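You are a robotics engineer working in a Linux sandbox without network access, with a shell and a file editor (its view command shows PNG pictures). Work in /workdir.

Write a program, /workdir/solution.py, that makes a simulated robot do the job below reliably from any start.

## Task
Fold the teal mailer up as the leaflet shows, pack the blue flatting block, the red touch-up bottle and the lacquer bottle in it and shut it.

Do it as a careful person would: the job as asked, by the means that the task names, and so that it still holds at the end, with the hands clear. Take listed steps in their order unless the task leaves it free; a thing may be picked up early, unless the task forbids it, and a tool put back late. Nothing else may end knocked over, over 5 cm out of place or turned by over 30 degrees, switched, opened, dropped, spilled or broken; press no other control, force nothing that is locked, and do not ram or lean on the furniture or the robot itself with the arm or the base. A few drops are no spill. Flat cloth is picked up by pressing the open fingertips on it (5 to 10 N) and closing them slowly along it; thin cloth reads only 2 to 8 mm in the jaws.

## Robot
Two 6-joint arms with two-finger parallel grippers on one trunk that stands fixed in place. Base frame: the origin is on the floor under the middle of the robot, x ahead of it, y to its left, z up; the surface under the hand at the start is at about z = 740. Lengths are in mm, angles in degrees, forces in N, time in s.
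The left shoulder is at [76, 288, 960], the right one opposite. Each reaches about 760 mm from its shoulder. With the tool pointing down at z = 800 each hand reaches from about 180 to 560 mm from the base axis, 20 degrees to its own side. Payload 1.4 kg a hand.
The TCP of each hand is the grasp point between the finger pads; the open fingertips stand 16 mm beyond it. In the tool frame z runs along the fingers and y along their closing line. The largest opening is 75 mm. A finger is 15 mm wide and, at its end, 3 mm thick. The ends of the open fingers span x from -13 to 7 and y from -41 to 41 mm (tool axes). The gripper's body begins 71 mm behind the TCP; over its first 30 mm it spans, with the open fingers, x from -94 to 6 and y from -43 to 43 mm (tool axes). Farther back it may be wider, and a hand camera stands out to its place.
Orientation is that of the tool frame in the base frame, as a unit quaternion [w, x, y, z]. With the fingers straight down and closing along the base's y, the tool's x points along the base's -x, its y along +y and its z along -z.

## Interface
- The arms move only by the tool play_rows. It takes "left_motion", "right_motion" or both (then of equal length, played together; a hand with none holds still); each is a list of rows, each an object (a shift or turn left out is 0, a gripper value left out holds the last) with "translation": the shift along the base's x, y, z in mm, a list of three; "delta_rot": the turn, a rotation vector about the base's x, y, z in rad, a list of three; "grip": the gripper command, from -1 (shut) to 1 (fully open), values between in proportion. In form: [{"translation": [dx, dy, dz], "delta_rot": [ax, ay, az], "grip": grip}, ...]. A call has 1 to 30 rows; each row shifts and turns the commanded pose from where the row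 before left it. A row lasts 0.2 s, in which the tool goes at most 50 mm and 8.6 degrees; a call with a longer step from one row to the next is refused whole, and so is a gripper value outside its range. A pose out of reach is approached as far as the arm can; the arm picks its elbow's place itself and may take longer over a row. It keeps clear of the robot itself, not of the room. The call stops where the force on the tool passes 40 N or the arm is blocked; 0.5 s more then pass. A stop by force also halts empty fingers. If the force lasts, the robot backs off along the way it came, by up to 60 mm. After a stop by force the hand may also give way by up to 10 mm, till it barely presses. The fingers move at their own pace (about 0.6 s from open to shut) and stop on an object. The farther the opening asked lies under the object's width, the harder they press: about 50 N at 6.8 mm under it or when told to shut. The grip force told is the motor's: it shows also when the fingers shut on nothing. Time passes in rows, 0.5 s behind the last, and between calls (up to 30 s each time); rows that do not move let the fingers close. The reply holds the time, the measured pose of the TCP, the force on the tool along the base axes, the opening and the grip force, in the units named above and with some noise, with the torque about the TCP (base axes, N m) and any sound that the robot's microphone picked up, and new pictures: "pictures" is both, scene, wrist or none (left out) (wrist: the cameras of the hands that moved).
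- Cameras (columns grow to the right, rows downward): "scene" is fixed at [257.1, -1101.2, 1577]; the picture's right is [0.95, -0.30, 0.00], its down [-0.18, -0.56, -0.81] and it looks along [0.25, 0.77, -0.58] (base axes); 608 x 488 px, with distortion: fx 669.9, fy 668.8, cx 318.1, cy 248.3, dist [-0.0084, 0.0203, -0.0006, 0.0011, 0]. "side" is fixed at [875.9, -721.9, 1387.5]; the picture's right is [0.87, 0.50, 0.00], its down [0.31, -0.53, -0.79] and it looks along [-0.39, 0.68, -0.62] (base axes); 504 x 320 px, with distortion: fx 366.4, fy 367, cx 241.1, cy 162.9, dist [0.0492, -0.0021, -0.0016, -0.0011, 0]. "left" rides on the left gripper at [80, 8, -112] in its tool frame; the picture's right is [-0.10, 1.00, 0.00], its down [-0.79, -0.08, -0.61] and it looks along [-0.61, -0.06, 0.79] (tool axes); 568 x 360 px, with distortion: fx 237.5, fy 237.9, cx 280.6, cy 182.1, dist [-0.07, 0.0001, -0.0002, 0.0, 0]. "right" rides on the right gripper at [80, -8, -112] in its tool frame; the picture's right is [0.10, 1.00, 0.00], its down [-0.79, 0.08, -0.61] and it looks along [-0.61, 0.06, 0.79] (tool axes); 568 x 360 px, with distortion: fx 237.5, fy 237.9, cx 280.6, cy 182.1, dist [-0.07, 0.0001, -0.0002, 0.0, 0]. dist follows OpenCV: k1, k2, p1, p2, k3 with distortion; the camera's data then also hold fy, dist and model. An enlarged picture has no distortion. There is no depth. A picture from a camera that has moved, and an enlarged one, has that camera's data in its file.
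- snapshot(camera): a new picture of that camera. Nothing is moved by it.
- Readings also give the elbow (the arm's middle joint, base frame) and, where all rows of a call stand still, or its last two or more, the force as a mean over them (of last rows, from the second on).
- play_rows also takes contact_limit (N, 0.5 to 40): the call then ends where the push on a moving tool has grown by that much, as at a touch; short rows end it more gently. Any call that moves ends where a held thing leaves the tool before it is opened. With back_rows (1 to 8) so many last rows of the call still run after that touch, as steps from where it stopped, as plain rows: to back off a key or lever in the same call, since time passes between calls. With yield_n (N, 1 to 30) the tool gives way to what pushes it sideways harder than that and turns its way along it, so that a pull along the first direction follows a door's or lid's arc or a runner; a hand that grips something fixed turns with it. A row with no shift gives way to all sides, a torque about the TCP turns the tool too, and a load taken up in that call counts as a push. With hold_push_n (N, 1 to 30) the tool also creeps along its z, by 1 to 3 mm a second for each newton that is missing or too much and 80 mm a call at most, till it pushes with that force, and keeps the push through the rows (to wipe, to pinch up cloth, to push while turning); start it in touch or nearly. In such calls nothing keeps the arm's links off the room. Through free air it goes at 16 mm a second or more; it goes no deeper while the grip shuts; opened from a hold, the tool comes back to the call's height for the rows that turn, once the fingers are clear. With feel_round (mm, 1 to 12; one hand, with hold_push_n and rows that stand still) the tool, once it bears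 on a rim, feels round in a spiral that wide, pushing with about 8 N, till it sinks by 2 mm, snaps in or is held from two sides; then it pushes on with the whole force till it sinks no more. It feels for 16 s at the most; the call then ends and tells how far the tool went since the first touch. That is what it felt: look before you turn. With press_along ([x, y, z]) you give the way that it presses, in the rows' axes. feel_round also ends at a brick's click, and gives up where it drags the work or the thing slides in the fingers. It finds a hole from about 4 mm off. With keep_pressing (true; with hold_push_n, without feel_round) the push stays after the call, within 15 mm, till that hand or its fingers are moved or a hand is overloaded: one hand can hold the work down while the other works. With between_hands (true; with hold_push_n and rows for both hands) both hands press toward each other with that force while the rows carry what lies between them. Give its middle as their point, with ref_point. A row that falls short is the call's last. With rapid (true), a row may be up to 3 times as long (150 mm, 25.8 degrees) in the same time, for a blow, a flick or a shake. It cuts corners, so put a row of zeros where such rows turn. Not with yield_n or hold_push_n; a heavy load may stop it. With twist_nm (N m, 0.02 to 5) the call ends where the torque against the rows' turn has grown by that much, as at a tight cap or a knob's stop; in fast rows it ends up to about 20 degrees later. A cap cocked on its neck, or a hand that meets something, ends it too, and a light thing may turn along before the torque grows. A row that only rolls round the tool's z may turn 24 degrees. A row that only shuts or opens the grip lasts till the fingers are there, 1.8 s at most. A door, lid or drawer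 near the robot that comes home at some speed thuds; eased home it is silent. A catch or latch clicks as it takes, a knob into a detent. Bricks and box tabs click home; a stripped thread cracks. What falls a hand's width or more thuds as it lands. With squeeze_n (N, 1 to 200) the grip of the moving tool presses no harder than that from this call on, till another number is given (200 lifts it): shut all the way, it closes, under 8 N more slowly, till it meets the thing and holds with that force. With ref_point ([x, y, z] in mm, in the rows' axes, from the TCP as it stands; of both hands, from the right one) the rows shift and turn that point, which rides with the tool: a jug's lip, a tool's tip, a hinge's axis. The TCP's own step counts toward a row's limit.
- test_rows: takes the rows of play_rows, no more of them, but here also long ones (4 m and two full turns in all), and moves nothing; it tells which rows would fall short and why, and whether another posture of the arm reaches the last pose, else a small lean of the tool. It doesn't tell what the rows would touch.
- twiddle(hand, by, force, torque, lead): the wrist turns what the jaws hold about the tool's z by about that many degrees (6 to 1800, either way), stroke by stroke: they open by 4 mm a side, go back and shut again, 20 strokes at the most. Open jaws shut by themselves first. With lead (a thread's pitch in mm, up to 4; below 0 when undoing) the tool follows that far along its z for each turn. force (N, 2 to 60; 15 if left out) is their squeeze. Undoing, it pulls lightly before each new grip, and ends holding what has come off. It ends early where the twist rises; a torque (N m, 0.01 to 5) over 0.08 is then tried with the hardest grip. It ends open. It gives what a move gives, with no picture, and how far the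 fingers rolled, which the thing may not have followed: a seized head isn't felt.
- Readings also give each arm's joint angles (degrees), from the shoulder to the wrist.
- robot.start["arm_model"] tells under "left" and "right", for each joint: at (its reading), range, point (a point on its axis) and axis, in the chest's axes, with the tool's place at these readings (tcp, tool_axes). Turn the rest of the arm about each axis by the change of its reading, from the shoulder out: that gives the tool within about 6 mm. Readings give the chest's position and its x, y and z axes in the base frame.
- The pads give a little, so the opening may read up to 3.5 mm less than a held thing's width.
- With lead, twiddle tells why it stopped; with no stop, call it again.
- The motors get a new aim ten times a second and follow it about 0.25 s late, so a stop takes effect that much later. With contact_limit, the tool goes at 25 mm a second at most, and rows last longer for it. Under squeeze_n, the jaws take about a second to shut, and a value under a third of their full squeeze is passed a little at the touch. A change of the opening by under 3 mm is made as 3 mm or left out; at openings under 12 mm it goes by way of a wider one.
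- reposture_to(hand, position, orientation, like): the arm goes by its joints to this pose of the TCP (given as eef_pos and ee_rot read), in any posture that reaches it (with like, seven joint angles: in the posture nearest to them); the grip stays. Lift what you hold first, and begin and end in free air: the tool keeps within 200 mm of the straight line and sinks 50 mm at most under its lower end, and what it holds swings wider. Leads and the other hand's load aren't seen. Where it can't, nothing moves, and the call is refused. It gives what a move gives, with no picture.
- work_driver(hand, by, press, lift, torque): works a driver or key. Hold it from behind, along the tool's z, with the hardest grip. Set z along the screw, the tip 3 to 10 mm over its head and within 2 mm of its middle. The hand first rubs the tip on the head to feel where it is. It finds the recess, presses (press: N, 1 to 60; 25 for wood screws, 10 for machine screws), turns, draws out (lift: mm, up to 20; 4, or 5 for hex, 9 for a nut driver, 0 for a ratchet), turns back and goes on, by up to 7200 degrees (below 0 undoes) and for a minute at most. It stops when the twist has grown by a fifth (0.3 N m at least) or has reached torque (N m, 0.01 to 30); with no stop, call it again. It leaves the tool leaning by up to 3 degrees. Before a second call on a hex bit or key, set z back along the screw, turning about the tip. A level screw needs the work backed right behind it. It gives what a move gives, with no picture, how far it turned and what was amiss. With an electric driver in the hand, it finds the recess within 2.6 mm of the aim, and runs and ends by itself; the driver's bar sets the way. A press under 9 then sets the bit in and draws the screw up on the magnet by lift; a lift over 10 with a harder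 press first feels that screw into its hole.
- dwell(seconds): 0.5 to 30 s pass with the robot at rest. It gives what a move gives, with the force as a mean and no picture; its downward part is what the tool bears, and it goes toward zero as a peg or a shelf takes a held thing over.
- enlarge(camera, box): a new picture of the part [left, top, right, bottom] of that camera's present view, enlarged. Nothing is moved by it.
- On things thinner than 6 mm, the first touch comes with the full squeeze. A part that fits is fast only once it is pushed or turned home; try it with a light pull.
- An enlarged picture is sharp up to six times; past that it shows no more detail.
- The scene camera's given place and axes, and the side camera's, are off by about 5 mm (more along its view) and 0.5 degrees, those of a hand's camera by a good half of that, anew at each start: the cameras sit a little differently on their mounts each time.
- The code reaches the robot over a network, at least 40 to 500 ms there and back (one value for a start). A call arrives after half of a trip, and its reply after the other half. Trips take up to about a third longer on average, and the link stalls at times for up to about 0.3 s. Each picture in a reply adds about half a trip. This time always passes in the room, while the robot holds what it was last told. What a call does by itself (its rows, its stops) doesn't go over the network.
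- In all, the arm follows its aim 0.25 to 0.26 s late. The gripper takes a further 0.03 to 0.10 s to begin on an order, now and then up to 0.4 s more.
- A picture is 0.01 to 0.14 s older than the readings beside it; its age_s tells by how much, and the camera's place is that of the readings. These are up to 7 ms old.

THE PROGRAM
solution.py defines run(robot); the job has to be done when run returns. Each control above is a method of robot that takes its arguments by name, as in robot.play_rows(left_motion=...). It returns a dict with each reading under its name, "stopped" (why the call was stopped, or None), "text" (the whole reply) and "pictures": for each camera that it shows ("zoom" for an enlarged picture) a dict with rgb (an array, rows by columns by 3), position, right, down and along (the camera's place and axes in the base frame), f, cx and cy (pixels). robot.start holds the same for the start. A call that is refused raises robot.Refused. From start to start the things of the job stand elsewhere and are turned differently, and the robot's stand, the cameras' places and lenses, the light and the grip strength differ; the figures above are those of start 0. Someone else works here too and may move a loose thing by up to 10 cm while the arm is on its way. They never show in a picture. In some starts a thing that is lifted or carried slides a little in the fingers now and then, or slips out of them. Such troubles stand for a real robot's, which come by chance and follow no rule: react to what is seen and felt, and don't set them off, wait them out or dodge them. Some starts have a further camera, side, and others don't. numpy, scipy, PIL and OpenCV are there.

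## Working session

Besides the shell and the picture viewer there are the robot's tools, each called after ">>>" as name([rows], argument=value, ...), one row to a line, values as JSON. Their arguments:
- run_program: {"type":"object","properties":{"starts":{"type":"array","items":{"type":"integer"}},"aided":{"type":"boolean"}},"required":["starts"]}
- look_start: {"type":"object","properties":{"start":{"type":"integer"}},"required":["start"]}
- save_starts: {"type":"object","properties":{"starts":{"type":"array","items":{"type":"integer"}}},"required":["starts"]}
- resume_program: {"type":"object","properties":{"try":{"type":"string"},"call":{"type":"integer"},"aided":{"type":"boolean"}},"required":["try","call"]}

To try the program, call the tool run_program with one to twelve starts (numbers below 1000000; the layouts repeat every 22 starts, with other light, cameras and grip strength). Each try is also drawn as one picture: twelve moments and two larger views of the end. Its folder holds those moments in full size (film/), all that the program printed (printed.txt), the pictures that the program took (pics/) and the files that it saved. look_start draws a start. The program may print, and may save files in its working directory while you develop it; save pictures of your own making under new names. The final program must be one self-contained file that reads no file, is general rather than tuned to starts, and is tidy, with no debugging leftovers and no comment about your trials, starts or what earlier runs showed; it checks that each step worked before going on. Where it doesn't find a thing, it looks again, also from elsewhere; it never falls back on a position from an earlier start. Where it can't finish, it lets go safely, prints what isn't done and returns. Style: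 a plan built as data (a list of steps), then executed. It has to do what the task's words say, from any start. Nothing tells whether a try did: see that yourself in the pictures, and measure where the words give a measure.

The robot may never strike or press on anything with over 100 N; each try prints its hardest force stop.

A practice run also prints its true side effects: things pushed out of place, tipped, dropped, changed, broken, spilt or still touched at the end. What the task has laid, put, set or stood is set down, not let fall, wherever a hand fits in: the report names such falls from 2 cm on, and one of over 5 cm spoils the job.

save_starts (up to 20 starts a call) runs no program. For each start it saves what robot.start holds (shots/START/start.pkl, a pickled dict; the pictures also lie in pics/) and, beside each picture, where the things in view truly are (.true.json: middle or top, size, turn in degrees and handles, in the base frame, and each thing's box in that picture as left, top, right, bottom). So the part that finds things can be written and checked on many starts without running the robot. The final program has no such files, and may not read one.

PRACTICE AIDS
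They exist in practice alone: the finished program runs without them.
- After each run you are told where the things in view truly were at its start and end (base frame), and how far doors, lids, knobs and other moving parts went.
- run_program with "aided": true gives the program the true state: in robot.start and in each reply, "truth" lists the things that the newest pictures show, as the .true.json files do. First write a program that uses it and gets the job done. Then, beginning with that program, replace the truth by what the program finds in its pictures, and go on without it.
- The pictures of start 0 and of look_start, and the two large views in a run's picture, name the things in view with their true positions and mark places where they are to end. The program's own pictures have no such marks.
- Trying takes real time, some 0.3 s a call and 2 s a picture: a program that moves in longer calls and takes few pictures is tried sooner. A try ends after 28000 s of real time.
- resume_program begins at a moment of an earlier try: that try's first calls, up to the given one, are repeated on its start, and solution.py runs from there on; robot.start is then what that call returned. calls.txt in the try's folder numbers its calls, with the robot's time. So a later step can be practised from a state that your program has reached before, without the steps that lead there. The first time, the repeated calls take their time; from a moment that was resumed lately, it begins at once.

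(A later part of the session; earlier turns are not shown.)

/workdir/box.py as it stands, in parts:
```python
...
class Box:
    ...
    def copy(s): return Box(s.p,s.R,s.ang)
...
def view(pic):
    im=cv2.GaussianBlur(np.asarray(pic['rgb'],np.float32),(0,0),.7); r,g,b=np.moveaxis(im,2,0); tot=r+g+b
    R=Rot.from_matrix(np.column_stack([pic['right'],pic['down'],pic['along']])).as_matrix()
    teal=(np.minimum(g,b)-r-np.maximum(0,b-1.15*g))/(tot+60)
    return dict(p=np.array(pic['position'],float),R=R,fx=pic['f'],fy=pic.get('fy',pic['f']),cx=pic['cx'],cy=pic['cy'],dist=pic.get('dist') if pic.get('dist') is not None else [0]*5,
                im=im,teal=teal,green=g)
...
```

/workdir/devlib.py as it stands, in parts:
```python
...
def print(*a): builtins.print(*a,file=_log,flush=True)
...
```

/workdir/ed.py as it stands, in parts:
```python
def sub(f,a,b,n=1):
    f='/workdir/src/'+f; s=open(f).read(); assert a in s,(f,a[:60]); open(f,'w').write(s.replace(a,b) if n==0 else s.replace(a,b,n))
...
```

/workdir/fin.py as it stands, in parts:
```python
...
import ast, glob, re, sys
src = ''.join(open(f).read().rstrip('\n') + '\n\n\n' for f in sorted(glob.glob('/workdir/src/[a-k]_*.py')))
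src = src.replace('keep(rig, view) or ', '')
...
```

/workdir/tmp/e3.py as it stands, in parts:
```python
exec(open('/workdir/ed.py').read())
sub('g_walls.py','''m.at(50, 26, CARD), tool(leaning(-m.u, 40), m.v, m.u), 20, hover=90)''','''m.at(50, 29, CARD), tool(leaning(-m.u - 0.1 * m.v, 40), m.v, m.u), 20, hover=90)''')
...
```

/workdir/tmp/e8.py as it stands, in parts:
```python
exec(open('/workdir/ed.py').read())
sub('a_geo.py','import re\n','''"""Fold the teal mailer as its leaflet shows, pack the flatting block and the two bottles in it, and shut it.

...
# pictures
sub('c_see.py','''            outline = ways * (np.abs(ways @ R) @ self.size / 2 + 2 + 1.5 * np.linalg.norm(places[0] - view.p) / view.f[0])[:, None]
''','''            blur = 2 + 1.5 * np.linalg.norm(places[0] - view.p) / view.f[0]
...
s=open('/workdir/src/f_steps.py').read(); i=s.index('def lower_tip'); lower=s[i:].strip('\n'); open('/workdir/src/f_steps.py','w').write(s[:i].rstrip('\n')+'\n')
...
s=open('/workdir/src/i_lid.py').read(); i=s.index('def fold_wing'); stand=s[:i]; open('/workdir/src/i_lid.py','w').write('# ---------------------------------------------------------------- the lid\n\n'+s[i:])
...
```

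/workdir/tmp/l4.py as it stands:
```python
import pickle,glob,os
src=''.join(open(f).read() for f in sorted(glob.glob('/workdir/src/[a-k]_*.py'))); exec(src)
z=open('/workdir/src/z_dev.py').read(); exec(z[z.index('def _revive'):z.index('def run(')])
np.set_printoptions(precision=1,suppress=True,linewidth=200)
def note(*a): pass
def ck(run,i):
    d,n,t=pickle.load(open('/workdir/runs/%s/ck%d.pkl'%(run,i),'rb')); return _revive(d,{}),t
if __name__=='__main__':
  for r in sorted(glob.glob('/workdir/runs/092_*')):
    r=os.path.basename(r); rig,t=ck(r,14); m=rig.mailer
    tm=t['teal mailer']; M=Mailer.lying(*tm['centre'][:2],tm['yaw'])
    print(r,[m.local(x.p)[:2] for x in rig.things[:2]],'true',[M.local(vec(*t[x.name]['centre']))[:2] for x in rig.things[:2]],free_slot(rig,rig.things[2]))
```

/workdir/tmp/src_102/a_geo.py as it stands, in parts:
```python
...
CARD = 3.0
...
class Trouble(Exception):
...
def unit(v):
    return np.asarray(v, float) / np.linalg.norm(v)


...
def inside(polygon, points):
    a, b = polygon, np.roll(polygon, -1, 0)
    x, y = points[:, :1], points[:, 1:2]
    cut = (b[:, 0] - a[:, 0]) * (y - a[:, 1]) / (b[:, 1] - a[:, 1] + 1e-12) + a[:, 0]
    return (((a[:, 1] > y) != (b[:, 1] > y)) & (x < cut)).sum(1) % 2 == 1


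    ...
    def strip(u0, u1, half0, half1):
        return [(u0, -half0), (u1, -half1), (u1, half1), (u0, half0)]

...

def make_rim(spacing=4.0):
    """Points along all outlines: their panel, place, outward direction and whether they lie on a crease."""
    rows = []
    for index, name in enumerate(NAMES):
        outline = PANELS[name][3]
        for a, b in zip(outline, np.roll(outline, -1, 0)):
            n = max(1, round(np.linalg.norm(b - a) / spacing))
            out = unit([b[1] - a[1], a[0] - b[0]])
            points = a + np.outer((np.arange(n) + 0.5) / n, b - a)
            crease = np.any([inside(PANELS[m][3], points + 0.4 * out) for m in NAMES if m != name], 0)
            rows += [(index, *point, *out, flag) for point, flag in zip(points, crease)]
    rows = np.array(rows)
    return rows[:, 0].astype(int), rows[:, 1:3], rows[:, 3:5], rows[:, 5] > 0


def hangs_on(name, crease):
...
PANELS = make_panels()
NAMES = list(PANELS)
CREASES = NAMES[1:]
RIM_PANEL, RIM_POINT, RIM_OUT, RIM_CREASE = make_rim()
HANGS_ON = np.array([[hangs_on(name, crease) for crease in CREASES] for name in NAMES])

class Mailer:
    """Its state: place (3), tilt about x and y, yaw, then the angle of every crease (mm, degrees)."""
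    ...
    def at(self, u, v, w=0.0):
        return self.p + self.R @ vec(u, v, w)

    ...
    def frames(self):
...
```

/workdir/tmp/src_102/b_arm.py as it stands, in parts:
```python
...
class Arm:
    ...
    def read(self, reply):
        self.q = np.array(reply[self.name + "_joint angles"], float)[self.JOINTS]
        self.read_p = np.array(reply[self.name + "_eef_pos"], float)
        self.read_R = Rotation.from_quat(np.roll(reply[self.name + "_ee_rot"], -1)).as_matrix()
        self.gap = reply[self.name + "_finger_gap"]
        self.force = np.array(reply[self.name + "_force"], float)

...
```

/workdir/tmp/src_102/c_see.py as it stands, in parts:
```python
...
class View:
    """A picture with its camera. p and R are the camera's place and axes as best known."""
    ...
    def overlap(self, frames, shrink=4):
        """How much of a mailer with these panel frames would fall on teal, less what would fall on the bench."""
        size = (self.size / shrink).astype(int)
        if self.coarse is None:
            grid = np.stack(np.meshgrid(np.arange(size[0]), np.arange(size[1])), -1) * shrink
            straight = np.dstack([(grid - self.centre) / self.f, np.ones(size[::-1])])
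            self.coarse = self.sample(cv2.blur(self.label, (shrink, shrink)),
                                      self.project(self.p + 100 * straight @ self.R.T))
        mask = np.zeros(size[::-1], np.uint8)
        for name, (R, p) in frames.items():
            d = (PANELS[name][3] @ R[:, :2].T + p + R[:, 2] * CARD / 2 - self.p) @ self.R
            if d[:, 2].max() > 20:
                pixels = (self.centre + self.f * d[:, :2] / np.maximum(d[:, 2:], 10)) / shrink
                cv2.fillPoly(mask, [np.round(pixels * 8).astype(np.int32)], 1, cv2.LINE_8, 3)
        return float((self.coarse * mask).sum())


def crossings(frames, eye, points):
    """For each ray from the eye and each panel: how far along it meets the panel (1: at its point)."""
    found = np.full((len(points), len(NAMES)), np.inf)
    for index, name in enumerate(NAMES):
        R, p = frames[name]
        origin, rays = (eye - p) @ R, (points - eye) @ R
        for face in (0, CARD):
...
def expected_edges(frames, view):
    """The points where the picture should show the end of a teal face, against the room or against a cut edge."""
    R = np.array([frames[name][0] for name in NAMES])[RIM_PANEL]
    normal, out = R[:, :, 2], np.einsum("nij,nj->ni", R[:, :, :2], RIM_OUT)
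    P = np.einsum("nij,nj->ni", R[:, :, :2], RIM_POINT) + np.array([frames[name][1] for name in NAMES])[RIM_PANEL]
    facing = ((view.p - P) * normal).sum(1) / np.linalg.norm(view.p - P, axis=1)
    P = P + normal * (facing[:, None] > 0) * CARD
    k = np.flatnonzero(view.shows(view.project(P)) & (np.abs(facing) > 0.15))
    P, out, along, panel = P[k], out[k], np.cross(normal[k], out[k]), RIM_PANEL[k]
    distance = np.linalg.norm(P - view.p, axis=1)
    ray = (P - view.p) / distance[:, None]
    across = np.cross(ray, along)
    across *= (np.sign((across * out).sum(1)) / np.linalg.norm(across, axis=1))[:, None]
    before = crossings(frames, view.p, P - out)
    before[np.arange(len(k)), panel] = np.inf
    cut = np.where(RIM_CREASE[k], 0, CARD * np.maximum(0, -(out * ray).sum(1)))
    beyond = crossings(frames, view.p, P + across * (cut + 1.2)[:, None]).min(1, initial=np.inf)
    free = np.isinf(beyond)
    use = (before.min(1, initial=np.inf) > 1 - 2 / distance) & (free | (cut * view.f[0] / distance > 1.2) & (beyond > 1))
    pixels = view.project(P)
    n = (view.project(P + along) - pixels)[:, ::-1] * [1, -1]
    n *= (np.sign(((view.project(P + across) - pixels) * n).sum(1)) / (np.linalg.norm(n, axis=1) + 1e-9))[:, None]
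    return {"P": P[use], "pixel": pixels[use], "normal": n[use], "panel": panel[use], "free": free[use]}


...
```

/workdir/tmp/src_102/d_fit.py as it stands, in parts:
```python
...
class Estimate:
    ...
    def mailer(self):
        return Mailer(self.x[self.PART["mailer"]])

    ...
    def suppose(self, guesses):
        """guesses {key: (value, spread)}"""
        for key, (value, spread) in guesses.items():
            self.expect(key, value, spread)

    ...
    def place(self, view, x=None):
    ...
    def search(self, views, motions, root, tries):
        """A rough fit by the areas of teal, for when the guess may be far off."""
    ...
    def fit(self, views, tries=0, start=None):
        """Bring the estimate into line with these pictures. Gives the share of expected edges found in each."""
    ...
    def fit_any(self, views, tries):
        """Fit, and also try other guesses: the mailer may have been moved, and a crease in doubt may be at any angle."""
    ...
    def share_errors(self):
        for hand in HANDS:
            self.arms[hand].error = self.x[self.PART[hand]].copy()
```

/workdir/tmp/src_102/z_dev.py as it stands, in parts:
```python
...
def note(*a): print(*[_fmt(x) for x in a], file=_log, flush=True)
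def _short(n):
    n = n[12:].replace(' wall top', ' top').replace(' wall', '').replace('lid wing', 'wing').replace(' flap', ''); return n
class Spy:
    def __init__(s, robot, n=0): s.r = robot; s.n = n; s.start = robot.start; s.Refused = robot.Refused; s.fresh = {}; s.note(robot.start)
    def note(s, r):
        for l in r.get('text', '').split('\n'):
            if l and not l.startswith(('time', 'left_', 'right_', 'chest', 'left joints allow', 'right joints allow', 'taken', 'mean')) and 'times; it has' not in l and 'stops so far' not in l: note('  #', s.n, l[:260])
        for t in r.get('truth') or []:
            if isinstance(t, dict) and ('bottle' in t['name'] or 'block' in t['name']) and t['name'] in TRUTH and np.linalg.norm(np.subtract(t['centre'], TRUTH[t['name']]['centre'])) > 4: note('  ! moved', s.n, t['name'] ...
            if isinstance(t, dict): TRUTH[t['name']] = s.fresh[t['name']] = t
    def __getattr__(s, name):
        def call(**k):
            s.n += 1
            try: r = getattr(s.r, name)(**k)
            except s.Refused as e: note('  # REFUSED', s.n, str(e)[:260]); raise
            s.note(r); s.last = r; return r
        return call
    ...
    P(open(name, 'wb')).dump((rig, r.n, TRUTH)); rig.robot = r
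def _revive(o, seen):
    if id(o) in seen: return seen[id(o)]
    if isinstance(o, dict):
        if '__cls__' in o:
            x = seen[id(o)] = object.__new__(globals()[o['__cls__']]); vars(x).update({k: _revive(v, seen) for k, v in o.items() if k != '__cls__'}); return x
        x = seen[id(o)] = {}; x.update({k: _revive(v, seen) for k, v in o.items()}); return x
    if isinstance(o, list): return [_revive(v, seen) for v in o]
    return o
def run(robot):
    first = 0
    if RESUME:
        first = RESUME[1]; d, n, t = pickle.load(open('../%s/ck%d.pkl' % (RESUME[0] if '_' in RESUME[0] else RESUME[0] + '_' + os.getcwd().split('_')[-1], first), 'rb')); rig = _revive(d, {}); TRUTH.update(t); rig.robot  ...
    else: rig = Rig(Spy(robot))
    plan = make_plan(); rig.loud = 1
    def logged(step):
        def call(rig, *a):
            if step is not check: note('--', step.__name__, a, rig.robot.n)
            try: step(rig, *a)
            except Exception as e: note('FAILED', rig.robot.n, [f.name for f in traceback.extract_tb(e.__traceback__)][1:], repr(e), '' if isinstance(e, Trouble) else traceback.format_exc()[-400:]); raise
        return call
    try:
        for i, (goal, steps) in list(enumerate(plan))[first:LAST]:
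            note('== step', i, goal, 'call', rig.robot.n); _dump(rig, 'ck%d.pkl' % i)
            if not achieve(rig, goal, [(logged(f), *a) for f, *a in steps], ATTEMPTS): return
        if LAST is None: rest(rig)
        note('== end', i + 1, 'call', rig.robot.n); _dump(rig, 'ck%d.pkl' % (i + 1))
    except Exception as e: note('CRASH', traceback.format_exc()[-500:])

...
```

```bash
cd /workdir; grep -n "^def " src/f_steps.py src/g_walls.py src/h_sides.py; grep -n -A32 "^def survey" src/*.py; grep -n -A14 "^def moved" src/*.py; grep -n -A16 "^def check" src/*.py; grep -n -A22 "^def let_go" src/*.py
```

```text
src/f_steps.py:9:def rest_pose(hand):
src/f_steps.py:13:def reaching(arm, point, tilt, roll=0):
src/f_steps.py:19:def steepest(arm, point, roll=0):
src/f_steps.py:28:def watching(arm, target, distance, tilt, roll, clear=0):
src/f_steps.py:34:def rest(rig, *hands):
src/f_steps.py:45:def find_blank(rig):
src/f_steps.py:59:def calibrate(rig):
src/f_steps.py:86:def edge_profile(view, xs):
src/f_steps.py:97:def at_the_edge(x, upright=228):
src/f_steps.py:102:def feel_bench(rig, x):
src/f_steps.py:118:def guess_bench_edge(rig):
src/f_steps.py:135:def find_bench_edge(rig):
src/f_steps.py:146:def fingertip_at(arm, point):
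src/f_steps.py:152:def settle(rig, hand, goal, axes=(1, 1, 1), offset=TIP, within=2.0, tries=3, step=8):
src/f_steps.py:161:def sweep(rig, hand, against, facing, angles, force, most=25.0):
src/f_steps.py:174:def press_on(rig, hand, point, R, force=12, gap=0, hover=60):
src/f_steps.py:182:def lift_off(rig, hand, height=80):
src/f_steps.py:199:def spin(degrees):
src/f_steps.py:203:def off_the_blank(u, v):
src/f_steps.py:209:def pushed(rig, middle, yaw, steps=26):
src/f_steps.py:242:def best_stroke(rig, middle, yaw, goal, in_vain):
src/f_steps.py:261:def turn_blank(rig):
src/f_steps.py:285:def touch_down(rig, points):
src/f_steps.py:291:def overhang_front(rig):
src/g_walls.py:7:def lower_tip(R, gap):
src/g_walls.py:12:def pinch(rig, hand, closing=(), what="card"):
src/g_walls.py:21:def draw_back(rig, hand, by=60):
src/g_walls.py:25:def lift_blank(rig):
src/g_walls.py:63:def wall_pose(m, crease, wall):
src/g_walls.py:70:def take_front(rig):
src/g_walls.py:83:def swung(m, floor, wall, lift=0):
src/g_walls.py:88:def work_place(rig):
src/g_walls.py:94:def fold_back(rig):
src/g_walls.py:119:def survey(rig, *hands, tries=30):
src/g_walls.py:129:def check(rig, crease, least, most):
src/g_walls.py:136:def moved(rig, by=5, **creases):
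src/g_walls.py:144:def fold_front(rig):
src/g_walls.py:173:def press_back(rig):
src/g_walls.py:203:def hold_pose(m, hand):
src/g_walls.py:209:def hold_front(rig, hand, within=20):
src/g_walls.py:235:def let_go(rig):
src/g_walls.py:245:def fold_ear(rig, hand, wall):
src/h_sides.py:3:def right_back(rig, hand):
src/h_sides.py:20:def over_side(m, hand, across, height, lean, gap):
src/h_sides.py:28:def through(rig, hand, m, stages, push=None):
src/h_sides.py:34:def raise_side(rig, hand):
src/h_sides.py:62:def lock_side(rig, hand):
src/h_sides.py:103:def stand_by(rig, hand):
src/h_sides.py:108:def press_edge(rig, hand, top, R, push):
src/h_sides.py:116:def seat_side(rig, hand):
src/g_walls.py:119:def survey(rig, *hands, tries=30):
src/g_walls.py-120-    """Draw the hands back to where their cameras see the whole mailer, and look."""
src/g_walls.py-121-    hands = hands or HANDS
src/g_walls.py-122-    poses = {hand: watching(rig.arms[hand], rig.mailer.at(-45 * OUTWARD[hand], 0, 45), 330, 5, 15, 19) for hand in hands}
src/g_walls.py-123-    rig.play({hand: rig.line(hand, [pose]) for hand, pose in poses.items()})
src/g_walls.py-124-    for hand in hands:
src/g_walls.py-125-        rig.recover(hand)
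src/g_walls.py-126-    rig.look(*hands, "scene", tries=tries)
src/g_walls.py-127-
src/g_walls.py-128-
src/g_walls.py-129-def check(rig, crease, least, most):
src/g_walls.py-130-    """A crease, as last seen, has to stand between two angles."""
src/g_walls.py-131-    if not least < rig.mailer[crease] < most:
src/g_walls.py-132-        raise Trouble(f"the {crease} stands at {rig.mailer[crease]:.0f} degrees")
src/g_walls.py-133-    rig.known.expect(crease, None, min(3, rig.known.spread(crease)))
src/g_walls.py-134-
src/g_walls.py-135-
src/g_walls.py-136-def moved(rig, by=5, **creases):
src/g_walls.py-137-    """The mailer may have slid, and these creases, unless locked, are thought to rest at (angle, spread)."""
src/g_walls.py-138-    rig.known.loosen(["x", "y"], by)
src/g_walls.py-139-    rig.known.loosen(["yaw"], by / 2)
src/g_walls.py-140-    guesses = {key.replace("_", " "): guess for key, guess in creases.items()}
src/g_walls.py-141-    rig.known.suppose({key: guess for key, guess in guesses.items() if key not in rig.locked})
src/g_walls.py-142-
src/g_walls.py-143-
src/g_walls.py-144-def fold_front(rig):
src/g_walls.py-145-    """Push the front wall well past upright, so that it springs back to about upright.
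src/g_walls.py-146-
src/g_walls.py-147-    The right hand goes on holding the floor down, since the lid's weight could now tip the blank over.
src/g_walls.py-148-    """
src/g_walls.py-149-    m = rig.mailer
src/g_walls.py-150-
src/g_walls.py-151-    def along(angle):
--
src/j_things.py:256:def survey_packed(rig, hand, by):
src/j_things.py-257-    """Look where the box is now. What lies in it has gone with it."""
src/j_things.py-258-    before = rig.mailer
src/j_things.py-259-    packed = [thing for thing in rig.things if in_box(rig, thing.p)]
src/j_things.py-260-    moved(rig, by)
src/j_things.py-261-    survey(rig, hand)
src/j_things.py-262-    for thing in packed:
src/j_things.py-263-        thing.p, thing.R = rig.mailer.at(*before.local(thing.p)), rig.mailer.R @ before.R.T @ thing.R
src/j_things.py-264-
src/j_things.py-265-
src/j_things.py-266-def put_in(rig, thing, u, v, pitch):
src/j_things.py-267-    """Pick a thing up and stand it at a place in the box. False if it did not get there."""
src/j_things.py-268-    width = thing.width(take(rig, thing, [pitch], 50)[0])
src/j_things.py-269-    m, beside = rig.mailer, beside_box(rig, thing.hand)
src/j_things.py-270-
src/j_things.py-271-    def at(foot):
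src/j_things.py-272-        return holding(thing, foot, bearing(m.v), pitch)
src/j_things.py-273-
src/j_things.py-274-    route = over_the_bench(rig, thing, at(beside)) + [at(beside + 86 * UP), at(m.at(u, v - 22, 86)), at(m.at(u, v, 72))]
src/j_things.py-275-    if not carry(rig, thing, route, at(m.at(u, v, CARD))):
src/j_things.py-276-        return False
src/j_things.py-277-    release(rig, thing, width + 7, 85 * UP - 10 * m.v)
src/j_things.py-278-    peek(rig, thing.hand), note(truth_of(thing.name), truth_of("teal mailer"))
src/j_things.py-279-    rig.move(thing.hand, at(beside - 15 * m.v + 110 * UP))
src/j_things.py-280-    return True
src/j_things.py-281-
src/j_things.py-282-
src/j_things.py-283-def pack(rig, colour):
src/j_things.py-284-    """Get a thing into the box. One that is awkward to pick up, or lies badly in the box, is stood aside first."""
src/j_things.py-285-    thing = next(thing for thing in rig.things if thing.colour == colour)
src/j_things.py-286-    rest(rig, OTHER[thing.hand])
src/j_things.py-287-    for _ in range(6):
src/j_things.py-288-        u, v, pitch = free_slot(rig, thing)
src/g_walls.py:136:def moved(rig, by=5, **creases):
src/g_walls.py-137-    """The mailer may have slid, and these creases, unless locked, are thought to rest at (angle, spread)."""
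src/g_walls.py-138-    rig.known.loosen(["x", "y"], by)
src/g_walls.py-139-    rig.known.loosen(["yaw"], by / 2)
src/g_walls.py-140-    guesses = {key.replace("_", " "): guess for key, guess in creases.items()}
src/g_walls.py-141-    rig.known.suppose({key: guess for key, guess in guesses.items() if key not in rig.locked})
src/g_walls.py-142-
src/g_walls.py-143-
src/g_walls.py-144-def fold_front(rig):
src/g_walls.py-145-    """Push the front wall well past upright, so that it springs back to about upright.
src/g_walls.py-146-
src/g_walls.py-147-    The right hand goes on holding the floor down, since the lid's weight could now tip the blank over.
src/g_walls.py-148-    """
src/g_walls.py-149-    m = rig.mailer
src/g_walls.py-150-
src/g_walls.py:129:def check(rig, crease, least, most):
src/g_walls.py-130-    """A crease, as last seen, has to stand between two angles."""
src/g_walls.py-131-    if not least < rig.mailer[crease] < most:
src/g_walls.py-132-        raise Trouble(f"the {crease} stands at {rig.mailer[crease]:.0f} degrees")
src/g_walls.py-133-    rig.known.expect(crease, None, min(3, rig.known.spread(crease)))
src/g_walls.py-134-
src/g_walls.py-135-
src/g_walls.py-136-def moved(rig, by=5, **creases):
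src/g_walls.py-137-    """The mailer may have slid, and these creases, unless locked, are thought to rest at (angle, spread)."""
src/g_walls.py-138-    rig.known.loosen(["x", "y"], by)
src/g_walls.py-139-    rig.known.loosen(["yaw"], by / 2)
src/g_walls.py-140-    guesses = {key.replace("_", " "): guess for key, guess in creases.items()}
src/g_walls.py-141-    rig.known.suppose({key: guess for key, guess in guesses.items() if key not in rig.locked})
src/g_walls.py-142-
src/g_walls.py-143-
src/g_walls.py-144-def fold_front(rig):
src/g_walls.py-145-    """Push the front wall well past upright, so that it springs back to about upright.
src/g_walls.py:235:def let_go(rig):
src/g_walls.py-236-    hand, rig.holder = rig.holder, None
src/g_walls.py-237-    if hand:
src/g_walls.py-238-        rig.bear(hand, NO_PUSH, 3)
src/g_walls.py-239-        rig.grip(hand, 36)
src/g_walls.py-240-        rig.shift(hand, 75 * UP, step=15)
src/g_walls.py-241-        moved(rig, 2, front=(None, 4))
src/g_walls.py-242-        survey(rig)
src/g_walls.py-243-
src/g_walls.py-244-
src/g_walls.py-245-def fold_ear(rig, hand, wall):
src/g_walls.py-246-    """Push an ear well past square. One that already stands square enough, or behind a raised wall, is left alone."""
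src/g_walls.py-247-    m, name, s, t = rig.mailer, f"{hand} {wall} ear", -OUTWARD[hand], 1 if wall == "back" else -1
src/g_walls.py-248-    if m[name] > 81 or m[f"{hand} outer"] > 25:
src/g_walls.py-249-        return
src/g_walls.py-250-    hinge = m.at(82.4 * s, t * (49 + 20 * cos(m[wall])), 15)
src/g_walls.py-251-
src/g_walls.py-252-    def along(angle):
src/g_walls.py-253-        return s * m.u * cos(angle) - t * m.v * sin(angle)
src/g_walls.py-254-
src/g_walls.py-255-    def against(angle, radius=33, off=4):
src/g_walls.py-256-        R = tool(leaning(-s * m.u + m.v * (wall == "back") * angle / 450, 40), m.v, UP) @ turn(UP, -22 * s)
src/g_walls.py-257-        return tip_at(hinge + radius * along(angle) - off * along(angle + 90), R)
```

```bash
cd /workdir; for r in runs/10[0-2]_* runs/09[5-9]_*; do [ -f $r/log.txt ] || continue; python - "$r" <<'E'
import sys,re
r=sys.argv[1]; L=open(r+'/log.txt').read().split('\n'); on=False; out=[]
for l in L:
    if l.startswith('-- tuck_in'): on=True; out.append('|T')
    if l.startswith('-- press_lid'): out.append('|P')
    if on and l.strip().startswith('look'):
        a,b=l.split('| true'); n=re.search(r'look (\d+)',a)[1]
        sh=re.search(r'\[(.*?)\]',a)[1].split()
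        if len(sh)==3:
            e=re.search(r' lid=(-?\d+)',a); t=re.search(r'lid=(-?\d+)',b)
            out.append('%s:%s/%s(%s)'%(n,e and e[1],t and t[1],','.join(sh)))
if out: print(r[5:],' '.join(out))
E
done
```

```text
100_start60 |T 695:92/86(0.70,0.69,0.90) |P 709:90/92(0.70,0.70,0.83)
100_start61 |T 669:83/78(0.61,0.63,0.37) |P 683:92/91(0.64,0.71,0.40)
100_start62 |T 654:96/74(0.61,0.60,0.62) |P 668:96/91(0.71,0.70,0.79)
100_start63 |T 669:96/86(0.65,0.61,0.74) |P 683:96/92(0.72,0.67,0.74)
100_start64 |T 652:89/92(0.73,0.69,0.87) |P 666:90/92(0.71,0.71,0.86)
100_start66 |T 692:83/79(0.65,0.60,0.80) |P 706:96/91(0.72,0.72,0.83)
100_start67 |T 713:86/85(0.61,0.65,0.91) |P 727:92/92(0.65,0.71,0.91)
100_start68 |T 692:88/84(0.68,0.63,0.45) |P 706:96/92(0.73,0.72,0.42)
100_start69 |T 626:96/82(0.62,0.60,0.73) |P 640:96/91(0.67,0.68,0.85)
100_start71 |T 698:76/74(0.61,0.58,0.53) |P 712:96/91(0.68,0.51,0.69)
102_start72 |T 650:96/83(0.62,0.64,0.80) |P 664:96/91(0.65,0.72,0.83)
102_start73 |T 684:92/73(0.60,0.60,0.66) |P 698:96/91(0.69,0.65,0.76)
102_start74 |T 700:78/75(0.63,0.57,0.89) |P 714:91/91(0.71,0.66,0.87)
102_start75 |T 691:84/80(0.63,0.62,0.53) |P 705:96/91(0.68,0.71,0.56)
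102_start76 |T 692:96/80(0.63,0.63,0.63) |P 706:96/91(0.68,0.71,0.85)
102_start77 |T 712:86/82(0.66,0.62,0.60) |P 726:96/91(0.73,0.71,0.56)
102_start78 |T 724:82/78(0.65,0.63,0.67) |P 738:96/91(0.72,0.72,0.73)
102_start79 |T 671:96/80(0.64,0.62,0.68) |P 685:96/91(0.71,0.72,0.83)
102_start80 |T 699:88/84(0.65,0.66,0.47) |P 713:96/92(0.72,0.74,0.74)
102_start81 |T 682:84/80(0.65,0.60,0.82) |P 696:90/91(0.69,0.60,0.89)
102_start87 |T 711:96/76(0.63,0.61,0.60) |P 725:93/91(0.71,0.70,0.83)
102_start89 |T 656:83/80(0.64,0.59,0.79) |P 670:88/91(0.72,0.67,0.85)
095_start45 |T 676:90/86(0.69,0.63,0.52) |P 690:96/92(0.68,0.67,0.51)
096_start45 |T 672:47/44(0.90,0.85,0.54) 695:4/6(0.82,0.79,0.59) |T 736:48/45(0.91,0.79,0.56) |T
097_start45 |T 674:49/47(0.92,0.79,0.53) |T 706:49/47(0.91,0.76,0.54) |T
098_start45 |T 668:22/20(0.86,0.89,0.52) 691:2/None(0.70,0.79,0.61) |T 741:16/16(0.84,0.86,0.57) 751:16/16(0.73,0.91,0.54) 773:2/None(0.71,0.81,0.60) |T 816:87/83(0.70,0.48,0.58) |P 830:93/92(0.70,0.52,0.56)
099_start45 |T 665:22/20(0.84,0.86,0.51) 689:2/None(0.70,0.78,0.60) |T 733:74/70(0.63,0.57,0.54) |P 747:93/91(0.69,0.63,0.53)
```

```bash
cd /workdir; cat > tmp/lab.py <<'E'
import sys; sys.path.insert(0,'/workdir/tmp')
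from l4 import *
import re
def load(run,n,stage=17):
    rig,t=ck(run,stage); k=pickle.load(open('/workdir/runs/%s/k%03d.pkl'%(run,n),'rb'))
    rig.known.x,rig.known.cov=k['x'][0].copy(),k['x'][1].copy(); rig.known.share_errors()
    views=[]
    for name,pic,q,tl in zip(k['names'],k['pics'],k['q'],k['tool']):
        v=View(name,pic,rig.arms.get(name))
        if v.arm: v.q,v.tool_R=q,tl
        views.append(rig.known.place(v))
    return rig,views,k
def looks(run):
    on=False; out=[]
    for l in open('/workdir/runs/%s/log.txt'%run):
        if l.startswith('-- fold_tuck'): on=True
        if on and l.strip().startswith('look'):
            out.append(int(re.search(r'look (\d+)',l)[1]))
    return out
if __name__=='__main__':
    tiles=[]
    for r in sorted(glob.glob('/workdir/runs/102_*')):
        run=os.path.basename(r); rig,views,k=load(run,looks(run)[-1])
        rig.known.suppose({'lid':(k['truth']['teal mailer lid']['now'] if 'teal mailer lid' in k['truth'] else 91,0.3)})
        rig.known.fit(views,30); m=rig.mailer; R,p=m.frames()['lid']
        U,V=np.meshgrid(np.arange(-90,90,.5),np.arange(104,219,.5))
        P=np.dstack([U,V,0*U])@R.T+p
        row=[v.at(v.image,P).clip(0,255).astype(np.uint8)[...,::-1].copy() for v in views]
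        for im in row: cv2.rectangle(im,(int((90-74.4)*2),20),(int((90+74.4)*2),int((208.6-104)*2)),(0,255,255),1)
        tiles.append(np.hstack(row)); print(run,m['back'],m['lid'])
    cv2.imwrite('/workdir/m.jpg',np.hstack([np.vstack(tiles[:4]),np.vstack(tiles[4:8])])[:, :])
E
python tmp/lab.py
```

```text
102_start72 90.0 91.2
102_start73 90.0 91.19984933777026
102_start74 90.00000000000001 91.0902370448937
102_start75 90.0 91.4
102_start76 90.0 91.4
102_start77 90.0 91.4
102_start78 90.0 91.4
102_start79 90.0 91.2
102_start80 90.0 91.5
102_start81 90.0 91.2
102_start87 90.0 90.7
102_start89 90.0 91.1
```

View /workdir/m.jpg

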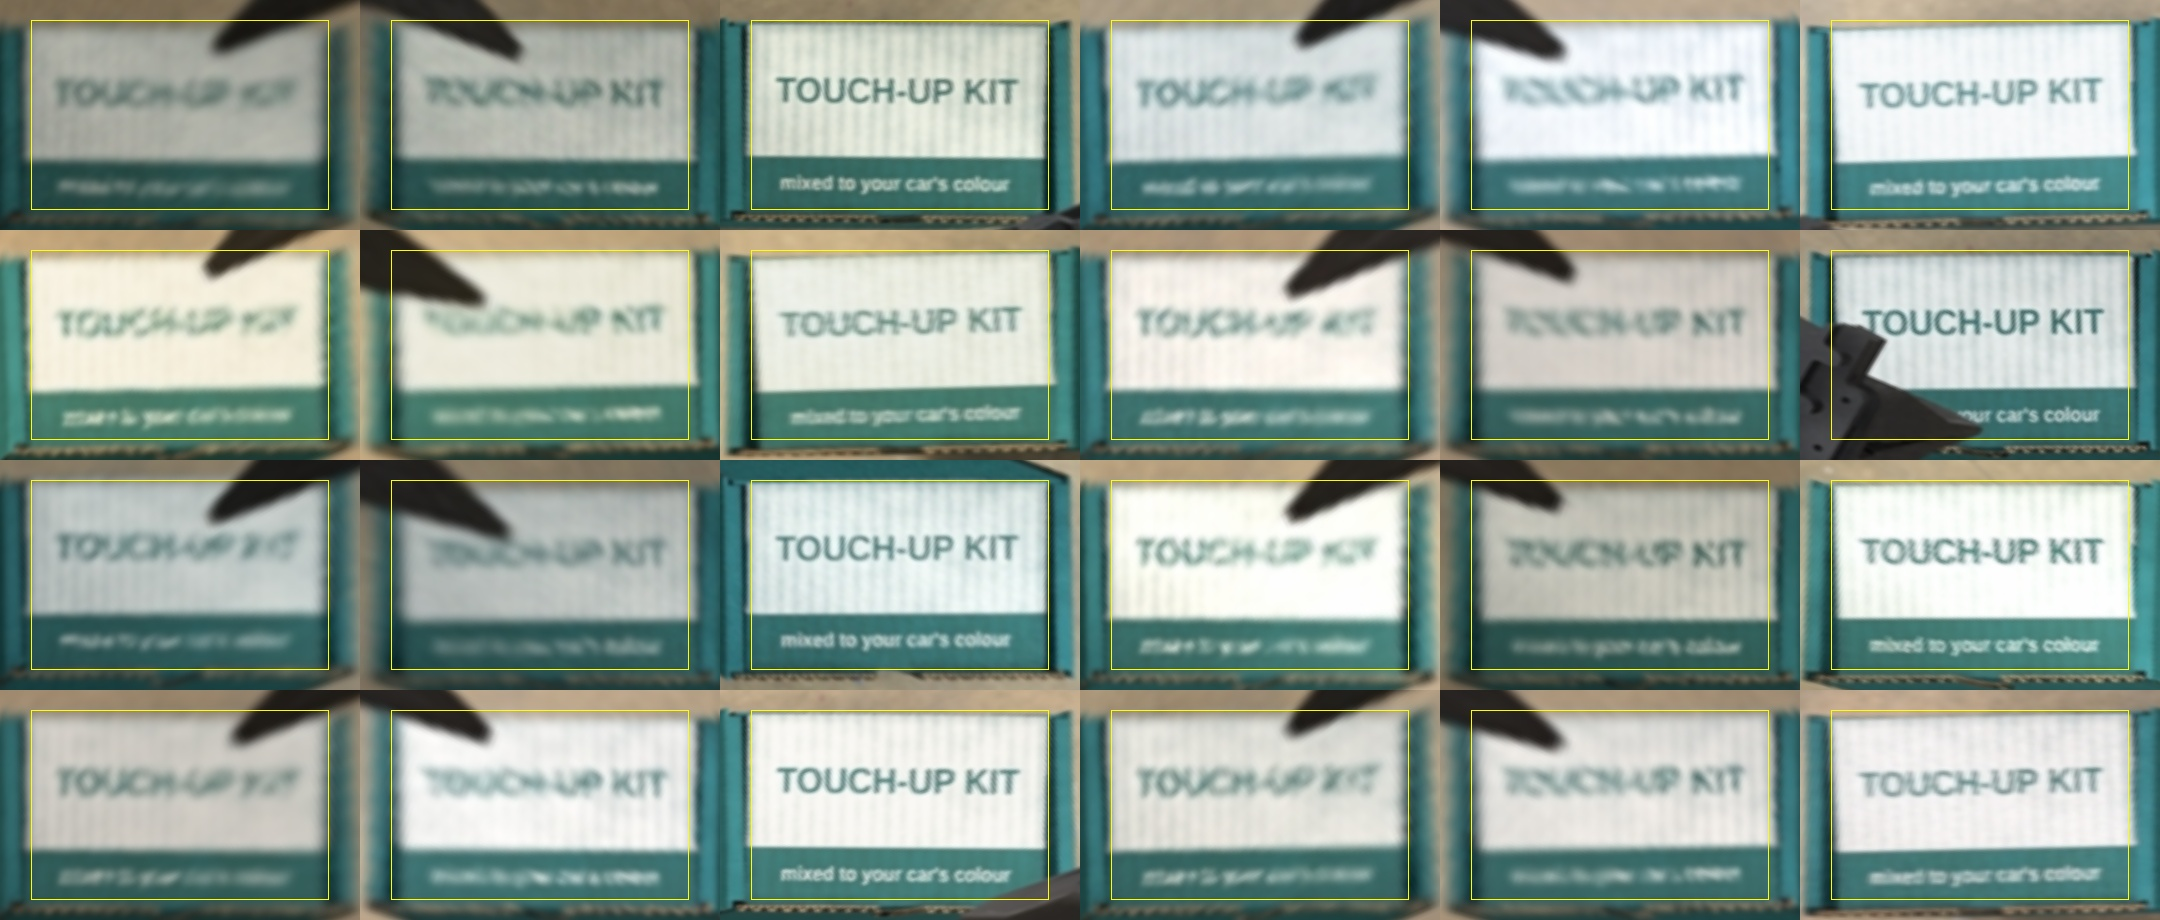

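```bash
cd /workdir; nproc; cp -r src tmp/src_103; cat > tmp/p1.py <<'E'
exec(open('/workdir/ed.py').read())
sub('a_geo.py','''def make_rim(spacing=4.0):
    """Points along all outlines: their panel, place, outward direction and whether they lie on a crease."""
    rows = []
    for index, name in enumerate(NAMES):
        outline = PANELS[name][3]
        for a, b in zip(outline, np.roll(outline, -1, 0)):
            n = max(1, round(np.linalg.norm(b - a) / spacing))
            out = unit([b[1] - a[1], a[0] - b[0]])
            points = a + np.outer((np.arange(n) + 0.5) / n, b - a)
            crease = np.any([inside(PANELS[m][3], points + 0.4 * out) for m in NAMES if m != name], 0)
            rows += [(index, *point, *out, flag) for point, flag in zip(points, crease)]
    rows = np.array(rows)
    return rows[:, 0].astype(int), rows[:, 1:3], rows[:, 3:5], rows[:, 5] > 0
''','''def make_rim(spacing=4.0):
    """Points along all outlines: their panel, place, the way out of the teal, whether they lie on a crease, and the
    face that has to be in view (1 the inner, -1 the outer, 0 either)."""
    rows = []
    for name, outline in [(name, PANELS[name][3]) for name in NAMES] + [("lid", LABEL)]:
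        for a, b in zip(outline, np.roll(outline, -1, 0)):
            n = max(1, round(np.linalg.norm(b - a) / spacing))
            out = unit([b[1] - a[1], a[0] - b[0]])
            points = a + np.outer((np.arange(n) + 0.5) / n, b - a)
            crease = np.any([inside(PANELS[m][3], points + 0.4 * out) for m in NAMES if m != name], 0)
            face = -np.ones(n) if outline is LABEL else inside(LABEL, points - 0.4 * out)
            rows += [(NAMES.index(name), *point, *out, *flags) for point, *flags in zip(points, crease, face)]
    rows = np.array(rows)
    return rows[:, 0].astype(int), rows[:, 1:3], rows[:, 3:5], rows[:, 5] > 0, rows[:, 6]
''')
sub('a_geo.py','''RIM_PANEL, RIM_POINT, RIM_OUT, RIM_CREASE = make_rim()
''','''# the white patch on the lid's outer face
LABEL = np.array([(-74.4, 114), (-74.4, 183), (74.4, 183), (74.4, 114)])
RIM_PANEL, RIM_POINT, RIM_OUT, RIM_CREASE, RIM_FACE = make_rim()
''')
sub('c_see.py','''        mask = np.zeros(size[::-1], np.uint8)
        for name, (R, p) in frames.items():
            d = (PANELS[name][3] @ R[:, :2].T + p + R[:, 2] * CARD / 2 - self.p) @ self.R
            if d[:, 2].max() > 20:
                pixels = (self.centre + self.f * d[:, :2] / np.maximum(d[:, 2:], 10)) / shrink
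                cv2.fillPoly(mask, [np.round(pixels * 8).astype(np.int32)], 1, cv2.LINE_8, 3)
        return float((self.coarse * mask).sum())
''','''        mask = np.zeros(size[::-1], np.uint8)

        def paint(outline, R, p, value):
            d = (outline @ R[:, :2].T + p + R[:, 2] * CARD / 2 - self.p) @ self.R
            if d[:, 2].max() > 20:
                pixels = (self.centre + self.f * d[:, :2] / np.maximum(d[:, 2:], 10)) / shrink
                cv2.fillPoly(mask, [np.round(pixels * 8).astype(np.int32)], value, cv2.LINE_8, 3)

        for name, frame in frames.items():
            paint(PANELS[name][3], *frame, 1)
        R, p = frames["lid"]
        if (self.p - p) @ R[:, 2] < 0:
            paint(LABEL, R, p, 2)
        return float(self.coarse[mask == 1].sum() - self.coarse[mask == 2].clip(0).sum())
''')
sub('c_see.py','''"""The points where the picture should show the end of a teal face, against the room or against a cut edge."""''','''"""The points where the picture should show the end of a teal face: against the room, a cut edge or the label."""''')
sub('c_see.py','''(np.abs(facing) > 0.15))
    P, out, along, panel = P[k], out[k], np.cross(normal[k], out[k]), RIM_PANEL[k]
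''','''(np.abs(facing) > 0.15) & (facing * RIM_FACE >= 0))
    P, out, along, panel, printed = P[k], out[k], np.cross(normal[k], out[k]), RIM_PANEL[k], RIM_FACE[k] < 0
''')
sub('c_see.py','''    cut = np.where(RIM_CREASE[k], 0, CARD * np.maximum(0, -(out * ray).sum(1)))
    beyond = crossings(frames, view.p, P + across * (cut + 1.2)[:, None]).min(1, initial=np.inf)
    free = np.isinf(beyond)
''','''    cut = np.where(RIM_CREASE[k] | printed, 0, CARD * np.maximum(0, -(out * ray).sum(1)))
    beyond = crossings(frames, view.p, P + across * np.where(printed, -4, cut + 1.2)[:, None]).min(1, initial=np.inf)
    free = np.isinf(beyond) != printed
''')
E
python tmp/p1.py
cat > tmp/ev.py <<'E'
import sys,os,pickle,glob,re,time
os.environ['OMP_NUM_THREADS']=os.environ['OPENBLAS_NUM_THREADS']='1'
S=sys.argv[1]
exec(''.join(open(f).read() for f in sorted(glob.glob(S+'/[a-k]_*.py'))))
cv2.setNumThreads(1)
z=open('/workdir/src/z_dev.py').read(); exec(z[z.index('def _revive'):z.index('def run(')]); exec(z[z.index('def _short'):z.index('class Spy')])
def note(*a): pass
def ck(run,i):
    d,n,t=pickle.load(open('/workdir/runs/%s/ck%d.pkl'%(run,i),'rb')); return _revive(d,{}),t
def load(run,n):
    rig,t=ck(run,17); k=pickle.load(open('/workdir/runs/%s/k%03d.pkl'%(run,n),'rb'))
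    rig.known.x,rig.known.cov=k['x'][0].copy(),k['x'][1].copy(); rig.known.share_errors()
    views=[]
    for name,pic,q,tl in zip(k['names'],k['pics'],k['q'],k['tool']):
        v=View(name,pic,rig.arms.get(name))
        if v.arm: v.q,v.tool_R=q,tl
        views.append(rig.known.place(v))
    return rig,views,k
def looks(run,start='-- fold_tuck'):
    on=False; out=[]; st=''
    for l in open('/workdir/runs/%s/log.txt'%run):
        if l.startswith(start): on=True
        if l.startswith('-- '): st=l.split()[1]
        if on and l.strip().startswith('look'): out.append((int(re.search(r'look (\d+)',l)[1]),st))
    return out
def one(a):
    run,n,st=a
    try: rig,views,k=load(run,n)
    except Exception as e: return None
    T={_short(n):t['now'] for n,t in k['truth'].items() if 'now' in t}; tm=k['truth'].get('teal mailer')
    prior=rig.mailer['lid']
    sh=rig.known.fit_any(views,k['k'].get('tries',0)); m=rig.mailer
    return dict(run=run,n=n,st=st,nv=len(views),prior=prior,sh=sh,state=m.state,T=T,tm=tm and (tm['centre'],tm['yaw']))
if __name__=='__main__':
    from multiprocessing import Pool
    jobs=[(os.path.basename(r),n,st) for pat in sys.argv[4:] for r in sorted(glob.glob('/workdir/runs/'+pat)) if os.path.exists(r+'/ck17.pkl') for n,st in looks(os.path.basename(r),sys.argv[3])]
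    with Pool(os.cpu_count()) as p: res=[r for r in p.map(one,jobs,1) if r]
    pickle.dump(res,open(sys.argv[2],'wb')); print(len(res))
E
time python tmp/ev.py tmp/src_103 tmp/ev_old.pkl '-- fold_tuck' '102_*' '100_*'
```

```text
2
154
real	3m0.336s
user	5m40.544s
sys	0m1.524s
```

```bash
cd /workdir; time python tmp/ev.py src tmp/ev_new.pkl '-- fold_tuck' '102_*' '100_*'; cat > tmp/cmp.py <<'E'
import pickle,sys,numpy as np
sys.path.insert(0,'/workdir/tmp')
from l4 import Mailer
A,B=[pickle.load(open(f,'rb')) for f in sys.argv[1:3]]
from collections import defaultdict
G=defaultdict(list); cnt=defaultdict(int)
for a,b in zip(A,B):
    cnt[a['run'],a['st']]+=1
    G[a['st'],cnt[a['run'],a['st']]].append((a,b))
for g,L in G.items():
    print(g,len(L))
    for key,tk in (('lid','lid'),('tuck','tuck')):
        print('  ',key,' '.join('%s:%.0f/%.0f/%s'%(a['run'][-2:],Mailer(a['state'])[key],Mailer(b['state'])[key],'%.0f'%a['T'][tk] if tk in a['T'] else '?') for a,b in L))
    for nm,i in (('old',0),('new',1)):
        e=np.array([np.r_[x[i]['state'][:2]-x[i]['tm'][0][:2],(x[i]['state'][5]-x[i]['tm'][1]+90)%180-90] for x in L if x[i]['tm']])
        print('  ',nm,'share',np.mean([np.mean(x[i]['sh']) for x in L]).round(2),'pose',len(e) and (e.mean(0).round(1),e.std(0).round(1)))
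E
python tmp/cmp.py tmp/ev_old.pkl tmp/ev_new.pkl
```

```text
154
('fold_tuck', 1) 22
   lid 72:2/2/2 73:2/2/1 74:1/1/1 75:1/1/1 76:3/3/1 77:2/2/2 78:0/0/0 79:1/1/1 80:2/2/1 81:-0/-0/0 87:-0/-0/-0 89:3/3/2 60:2/2/1 61:2/2/1 62:2/2/1 63:2/2/1 64:2/2/1 66:2/2/2 67:2/2/1 68:3/3/2 69:2/2/2 71:2/2/2
   tuck 72:58/58/58 73:57/57/57 74:64/64/58 75:60/60/60 76:56/56/57 77:59/59/59 78:60/60/60 79:61/61/60 80:58/58/57 81:63/63/61 87:61/61/61 89:57/57/57 60:56/57/57 61:61/61/60 62:60/60/59 63:57/57/57 64:56/58/56 66:61/61/59 67:57/58/55 68:58/58/58 69:58/58/58 71:58/58/58
   old share 0.82 pose (array([0. , 1.4, 0.2]), array([6.6, 4.3, 0.8]))
   new share 0.82 pose (array([0. , 1.4, 0.1]), array([6.6, 4.3, 0.7]))
('tuck_in', 1) 22
   lid 72:2/2/2 73:2/2/1 74:1/1/1 75:1/1/1 76:3/3/1 77:2/2/2 78:0/0/0 79:1/1/1 80:2/2/1 81:-1/-1/0 87:-0/-0/-0 89:3/3/2 60:2/2/1 61:1/1/1 62:2/2/1 63:2/2/1 64:2/2/1 66:2/2/2 67:2/2/1 68:3/3/2 69:2/2/2 71:2/2/2
   tuck 72:58/58/? 73:57/57/? 74:63/64/? 75:60/60/? 76:57/57/? 77:59/59/? 78:60/60/? 79:61/61/? 80:58/58/? 81:63/63/? 87:62/62/? 89:57/57/? 60:57/57/? 61:61/61/? 62:61/61/? 63:57/57/? 64:56/56/? 66:61/61/? 67:57/57/? 68:58/58/? 69:59/59/? 71:59/59/?
   old share 0.74 pose (array([ 0.2,  1.9, -0.1]), array([6.5, 4.5, 0.9]))
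   new share 0.75 pose (array([ 0.2,  1.9, -0.1]), array([6.5, 4.5, 0.9]))
('tuck_in', 2) 22
   lid 72:6/6/8 73:11/11/9 74:9/8/8 75:8/8/8 76:10/10/8 77:10/10/8 78:8/8/7 79:10/10/8 80:11/11/9 81:8/8/9 87:10/10/8 89:10/10/8 60:11/10/9 61:11/11/9 62:9/9/7 63:9/9/8 64:8/9/8 66:11/14/10 67:11/10/9 68:7/7/7 69:12/12/10 71:9/9/7
   tuck 72:111/111/102 73:104/104/104 74:104/104/104 75:103/103/102 76:103/103/102 77:102/102/101 78:102/102/102 79:102/102/101 80:98/98/100 81:104/104/104 87:101/101/101 89:106/106/105 60:94/107/98 61:102/102/100 62:104/104/102 63:105/105/102 64:104/104/102 66:108/106/105 67:100/100/99 68:112/112/103 69:103/103/102 71:107/107/106
   old share 0.59 pose (array([-0.4,  2. , -0.2]), array([6.6, 4.6, 0.7]))
   new share 0.59 pose (array([-0.4,  2. , -0.2]), array([6.6, 4.6, 0.8]))
('tuck_in', 3) 22
   lid 72:36/36/36 73:23/23/22 74:30/30/29 75:32/36/33 76:32/32/31 77:39/39/36 78:31/31/28 79:32/32/31 80:43/44/41 81:26/26/27 87:28/27/23 89:26/25/24 60:41/39/38 61:34/34/29 62:20/20/18 63:41/42/40 64:46/42/44 66:32/30/28 67:41/40/38 68:34/35/34 69:34/34/33 71:24/24/22
   tuck 72:128/129/130 73:129/129/138 74:128/128/136 75:128/128/133 76:129/129/132 77:128/128/131 78:129/129/134 79:129/129/132 80:128/127/125 81:128/128/136 87:128/128/136 89:128/128/138 60:128/128/126 61:127/127/132 62:128/128/140 63:127/128/125 64:128/128/124 66:128/130/134 67:128/127/128 68:128/128/128 69:128/129/130 71:128/128/137
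   old share 0.37 pose (array([-1. ,  2.2, -0.4]), array([6.7, 4.6, 1.1]))
   new share 0.41 pose (array([-0.9,  2.2, -0.6]), array([6.6, 4.6, 1. ]))
('tuck_in', 4) 22
   lid 72:58/55/54 73:59/59/55 74:53/52/49 75:60/59/58 76:57/56/54 77:56/56/52 78:57/56/54 79:57/56/55 80:56/56/53 81:55/55/54 87:56/56/53 89:54/54/50 60:55/54/52 61:54/54/51 62:56/56/53 63:56/58/51 64:55/55/52 66:55/55/52 67:55/56/52 68:56/56/55 69:57/56/54 71:58/59/56
   tuck 72:128/128/130 73:128/128/139 74:128/128/136 75:128/128/133 76:128/128/132 77:129/128/132 78:129/129/134 79:128/128/132 80:128/128/125 81:127/128/135 87:128/128/137 89:129/128/138 60:128/128/126 61:130/129/133 62:127/127/142 63:128/128/124 64:128/128/123 66:128/128/134 67:128/127/128 68:128/128/128 69:128/128/131 71:128/128/137
   old share 0.36 pose (array([-0.5,  2.1, -0.4]), array([6.9, 4.7, 1.2]))
   new share 0.43 pose (array([-0.1,  1.7, -0.6]), array([6.8, 4.7, 1. ]))
('tuck_in', 5) 22
   lid 72:96/87/83 73:93/76/73 74:78/79/75 75:84/83/80 76:96/83/80 77:86/85/82 78:82/81/78 79:96/83/80 80:88/86/84 81:84/84/80 87:96/79/76 89:83/84/80 60:92/89/86 61:83/82/78 62:96/77/74 63:96/89/86 64:89/94/92 66:83/82/79 67:86/87/85 68:89/87/84 69:85/86/82 71:76/77/74
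   tuck 72:80/95/? 73:83/104/103 74:99/98/101 75:95/108/98 76:80/95/99 77:95/112/? 78:99/99/? 79:80/95/? 80:95/95/95 81:95/95/? 87:80/95/102 89:96/96/98 60:84/95/? 61:95/95/100 62:80/92/102 63:80/86/? 64:95/95/? 66:95/95/99 67:95/95/? 68:95/95/? 69:95/95/? 71:106/112/102
   old share 0.65 pose (array([-0.3,  1.7,  0.1]), array([6.8, 4.2, 0.8]))
   new share 0.79 pose (array([0.3, 1.5, 0. ]), array([6.8, 4.2, 0.7]))
('press_lid', 1) 22
   lid 72:96/94/91 73:96/94/91 74:96/94/91 75:96/94/91 76:96/94/91 77:96/94/91 78:96/93/91 79:90/93/91 80:96/92/92 81:90/96/91 87:93/93/91 89:88/94/91 60:96/94/92 61:92/92/91 62:96/93/91 63:96/95/92 64:90/94/92 66:96/94/91 67:92/94/92 68:96/94/92 69:96/95/91 71:96/94/91
   tuck 72:90/90/? 73:90/90/? 74:90/90/? 75:90/90/? 76:90/90/? 77:90/90/? 78:90/90/? 79:90/90/? 80:90/90/? 81:90/90/? 87:90/90/? 89:90/90/? 60:90/90/? 61:90/90/? 62:90/90/? 63:90/90/? 64:90/90/? 66:90/90/? 67:90/90/? 68:90/90/? 69:90/90/? 71:90/90/?
   old share 0.71 pose (array([ 0.2,  1.3, -0.2]), array([6.8, 4.1, 0.9]))
   new share 0.87 pose (array([ 0.2,  1.5, -0. ]), array([6.7, 4.2, 0.8]))
real	2m48.629s
user	5m20.055s
sys	0m1.341s
```

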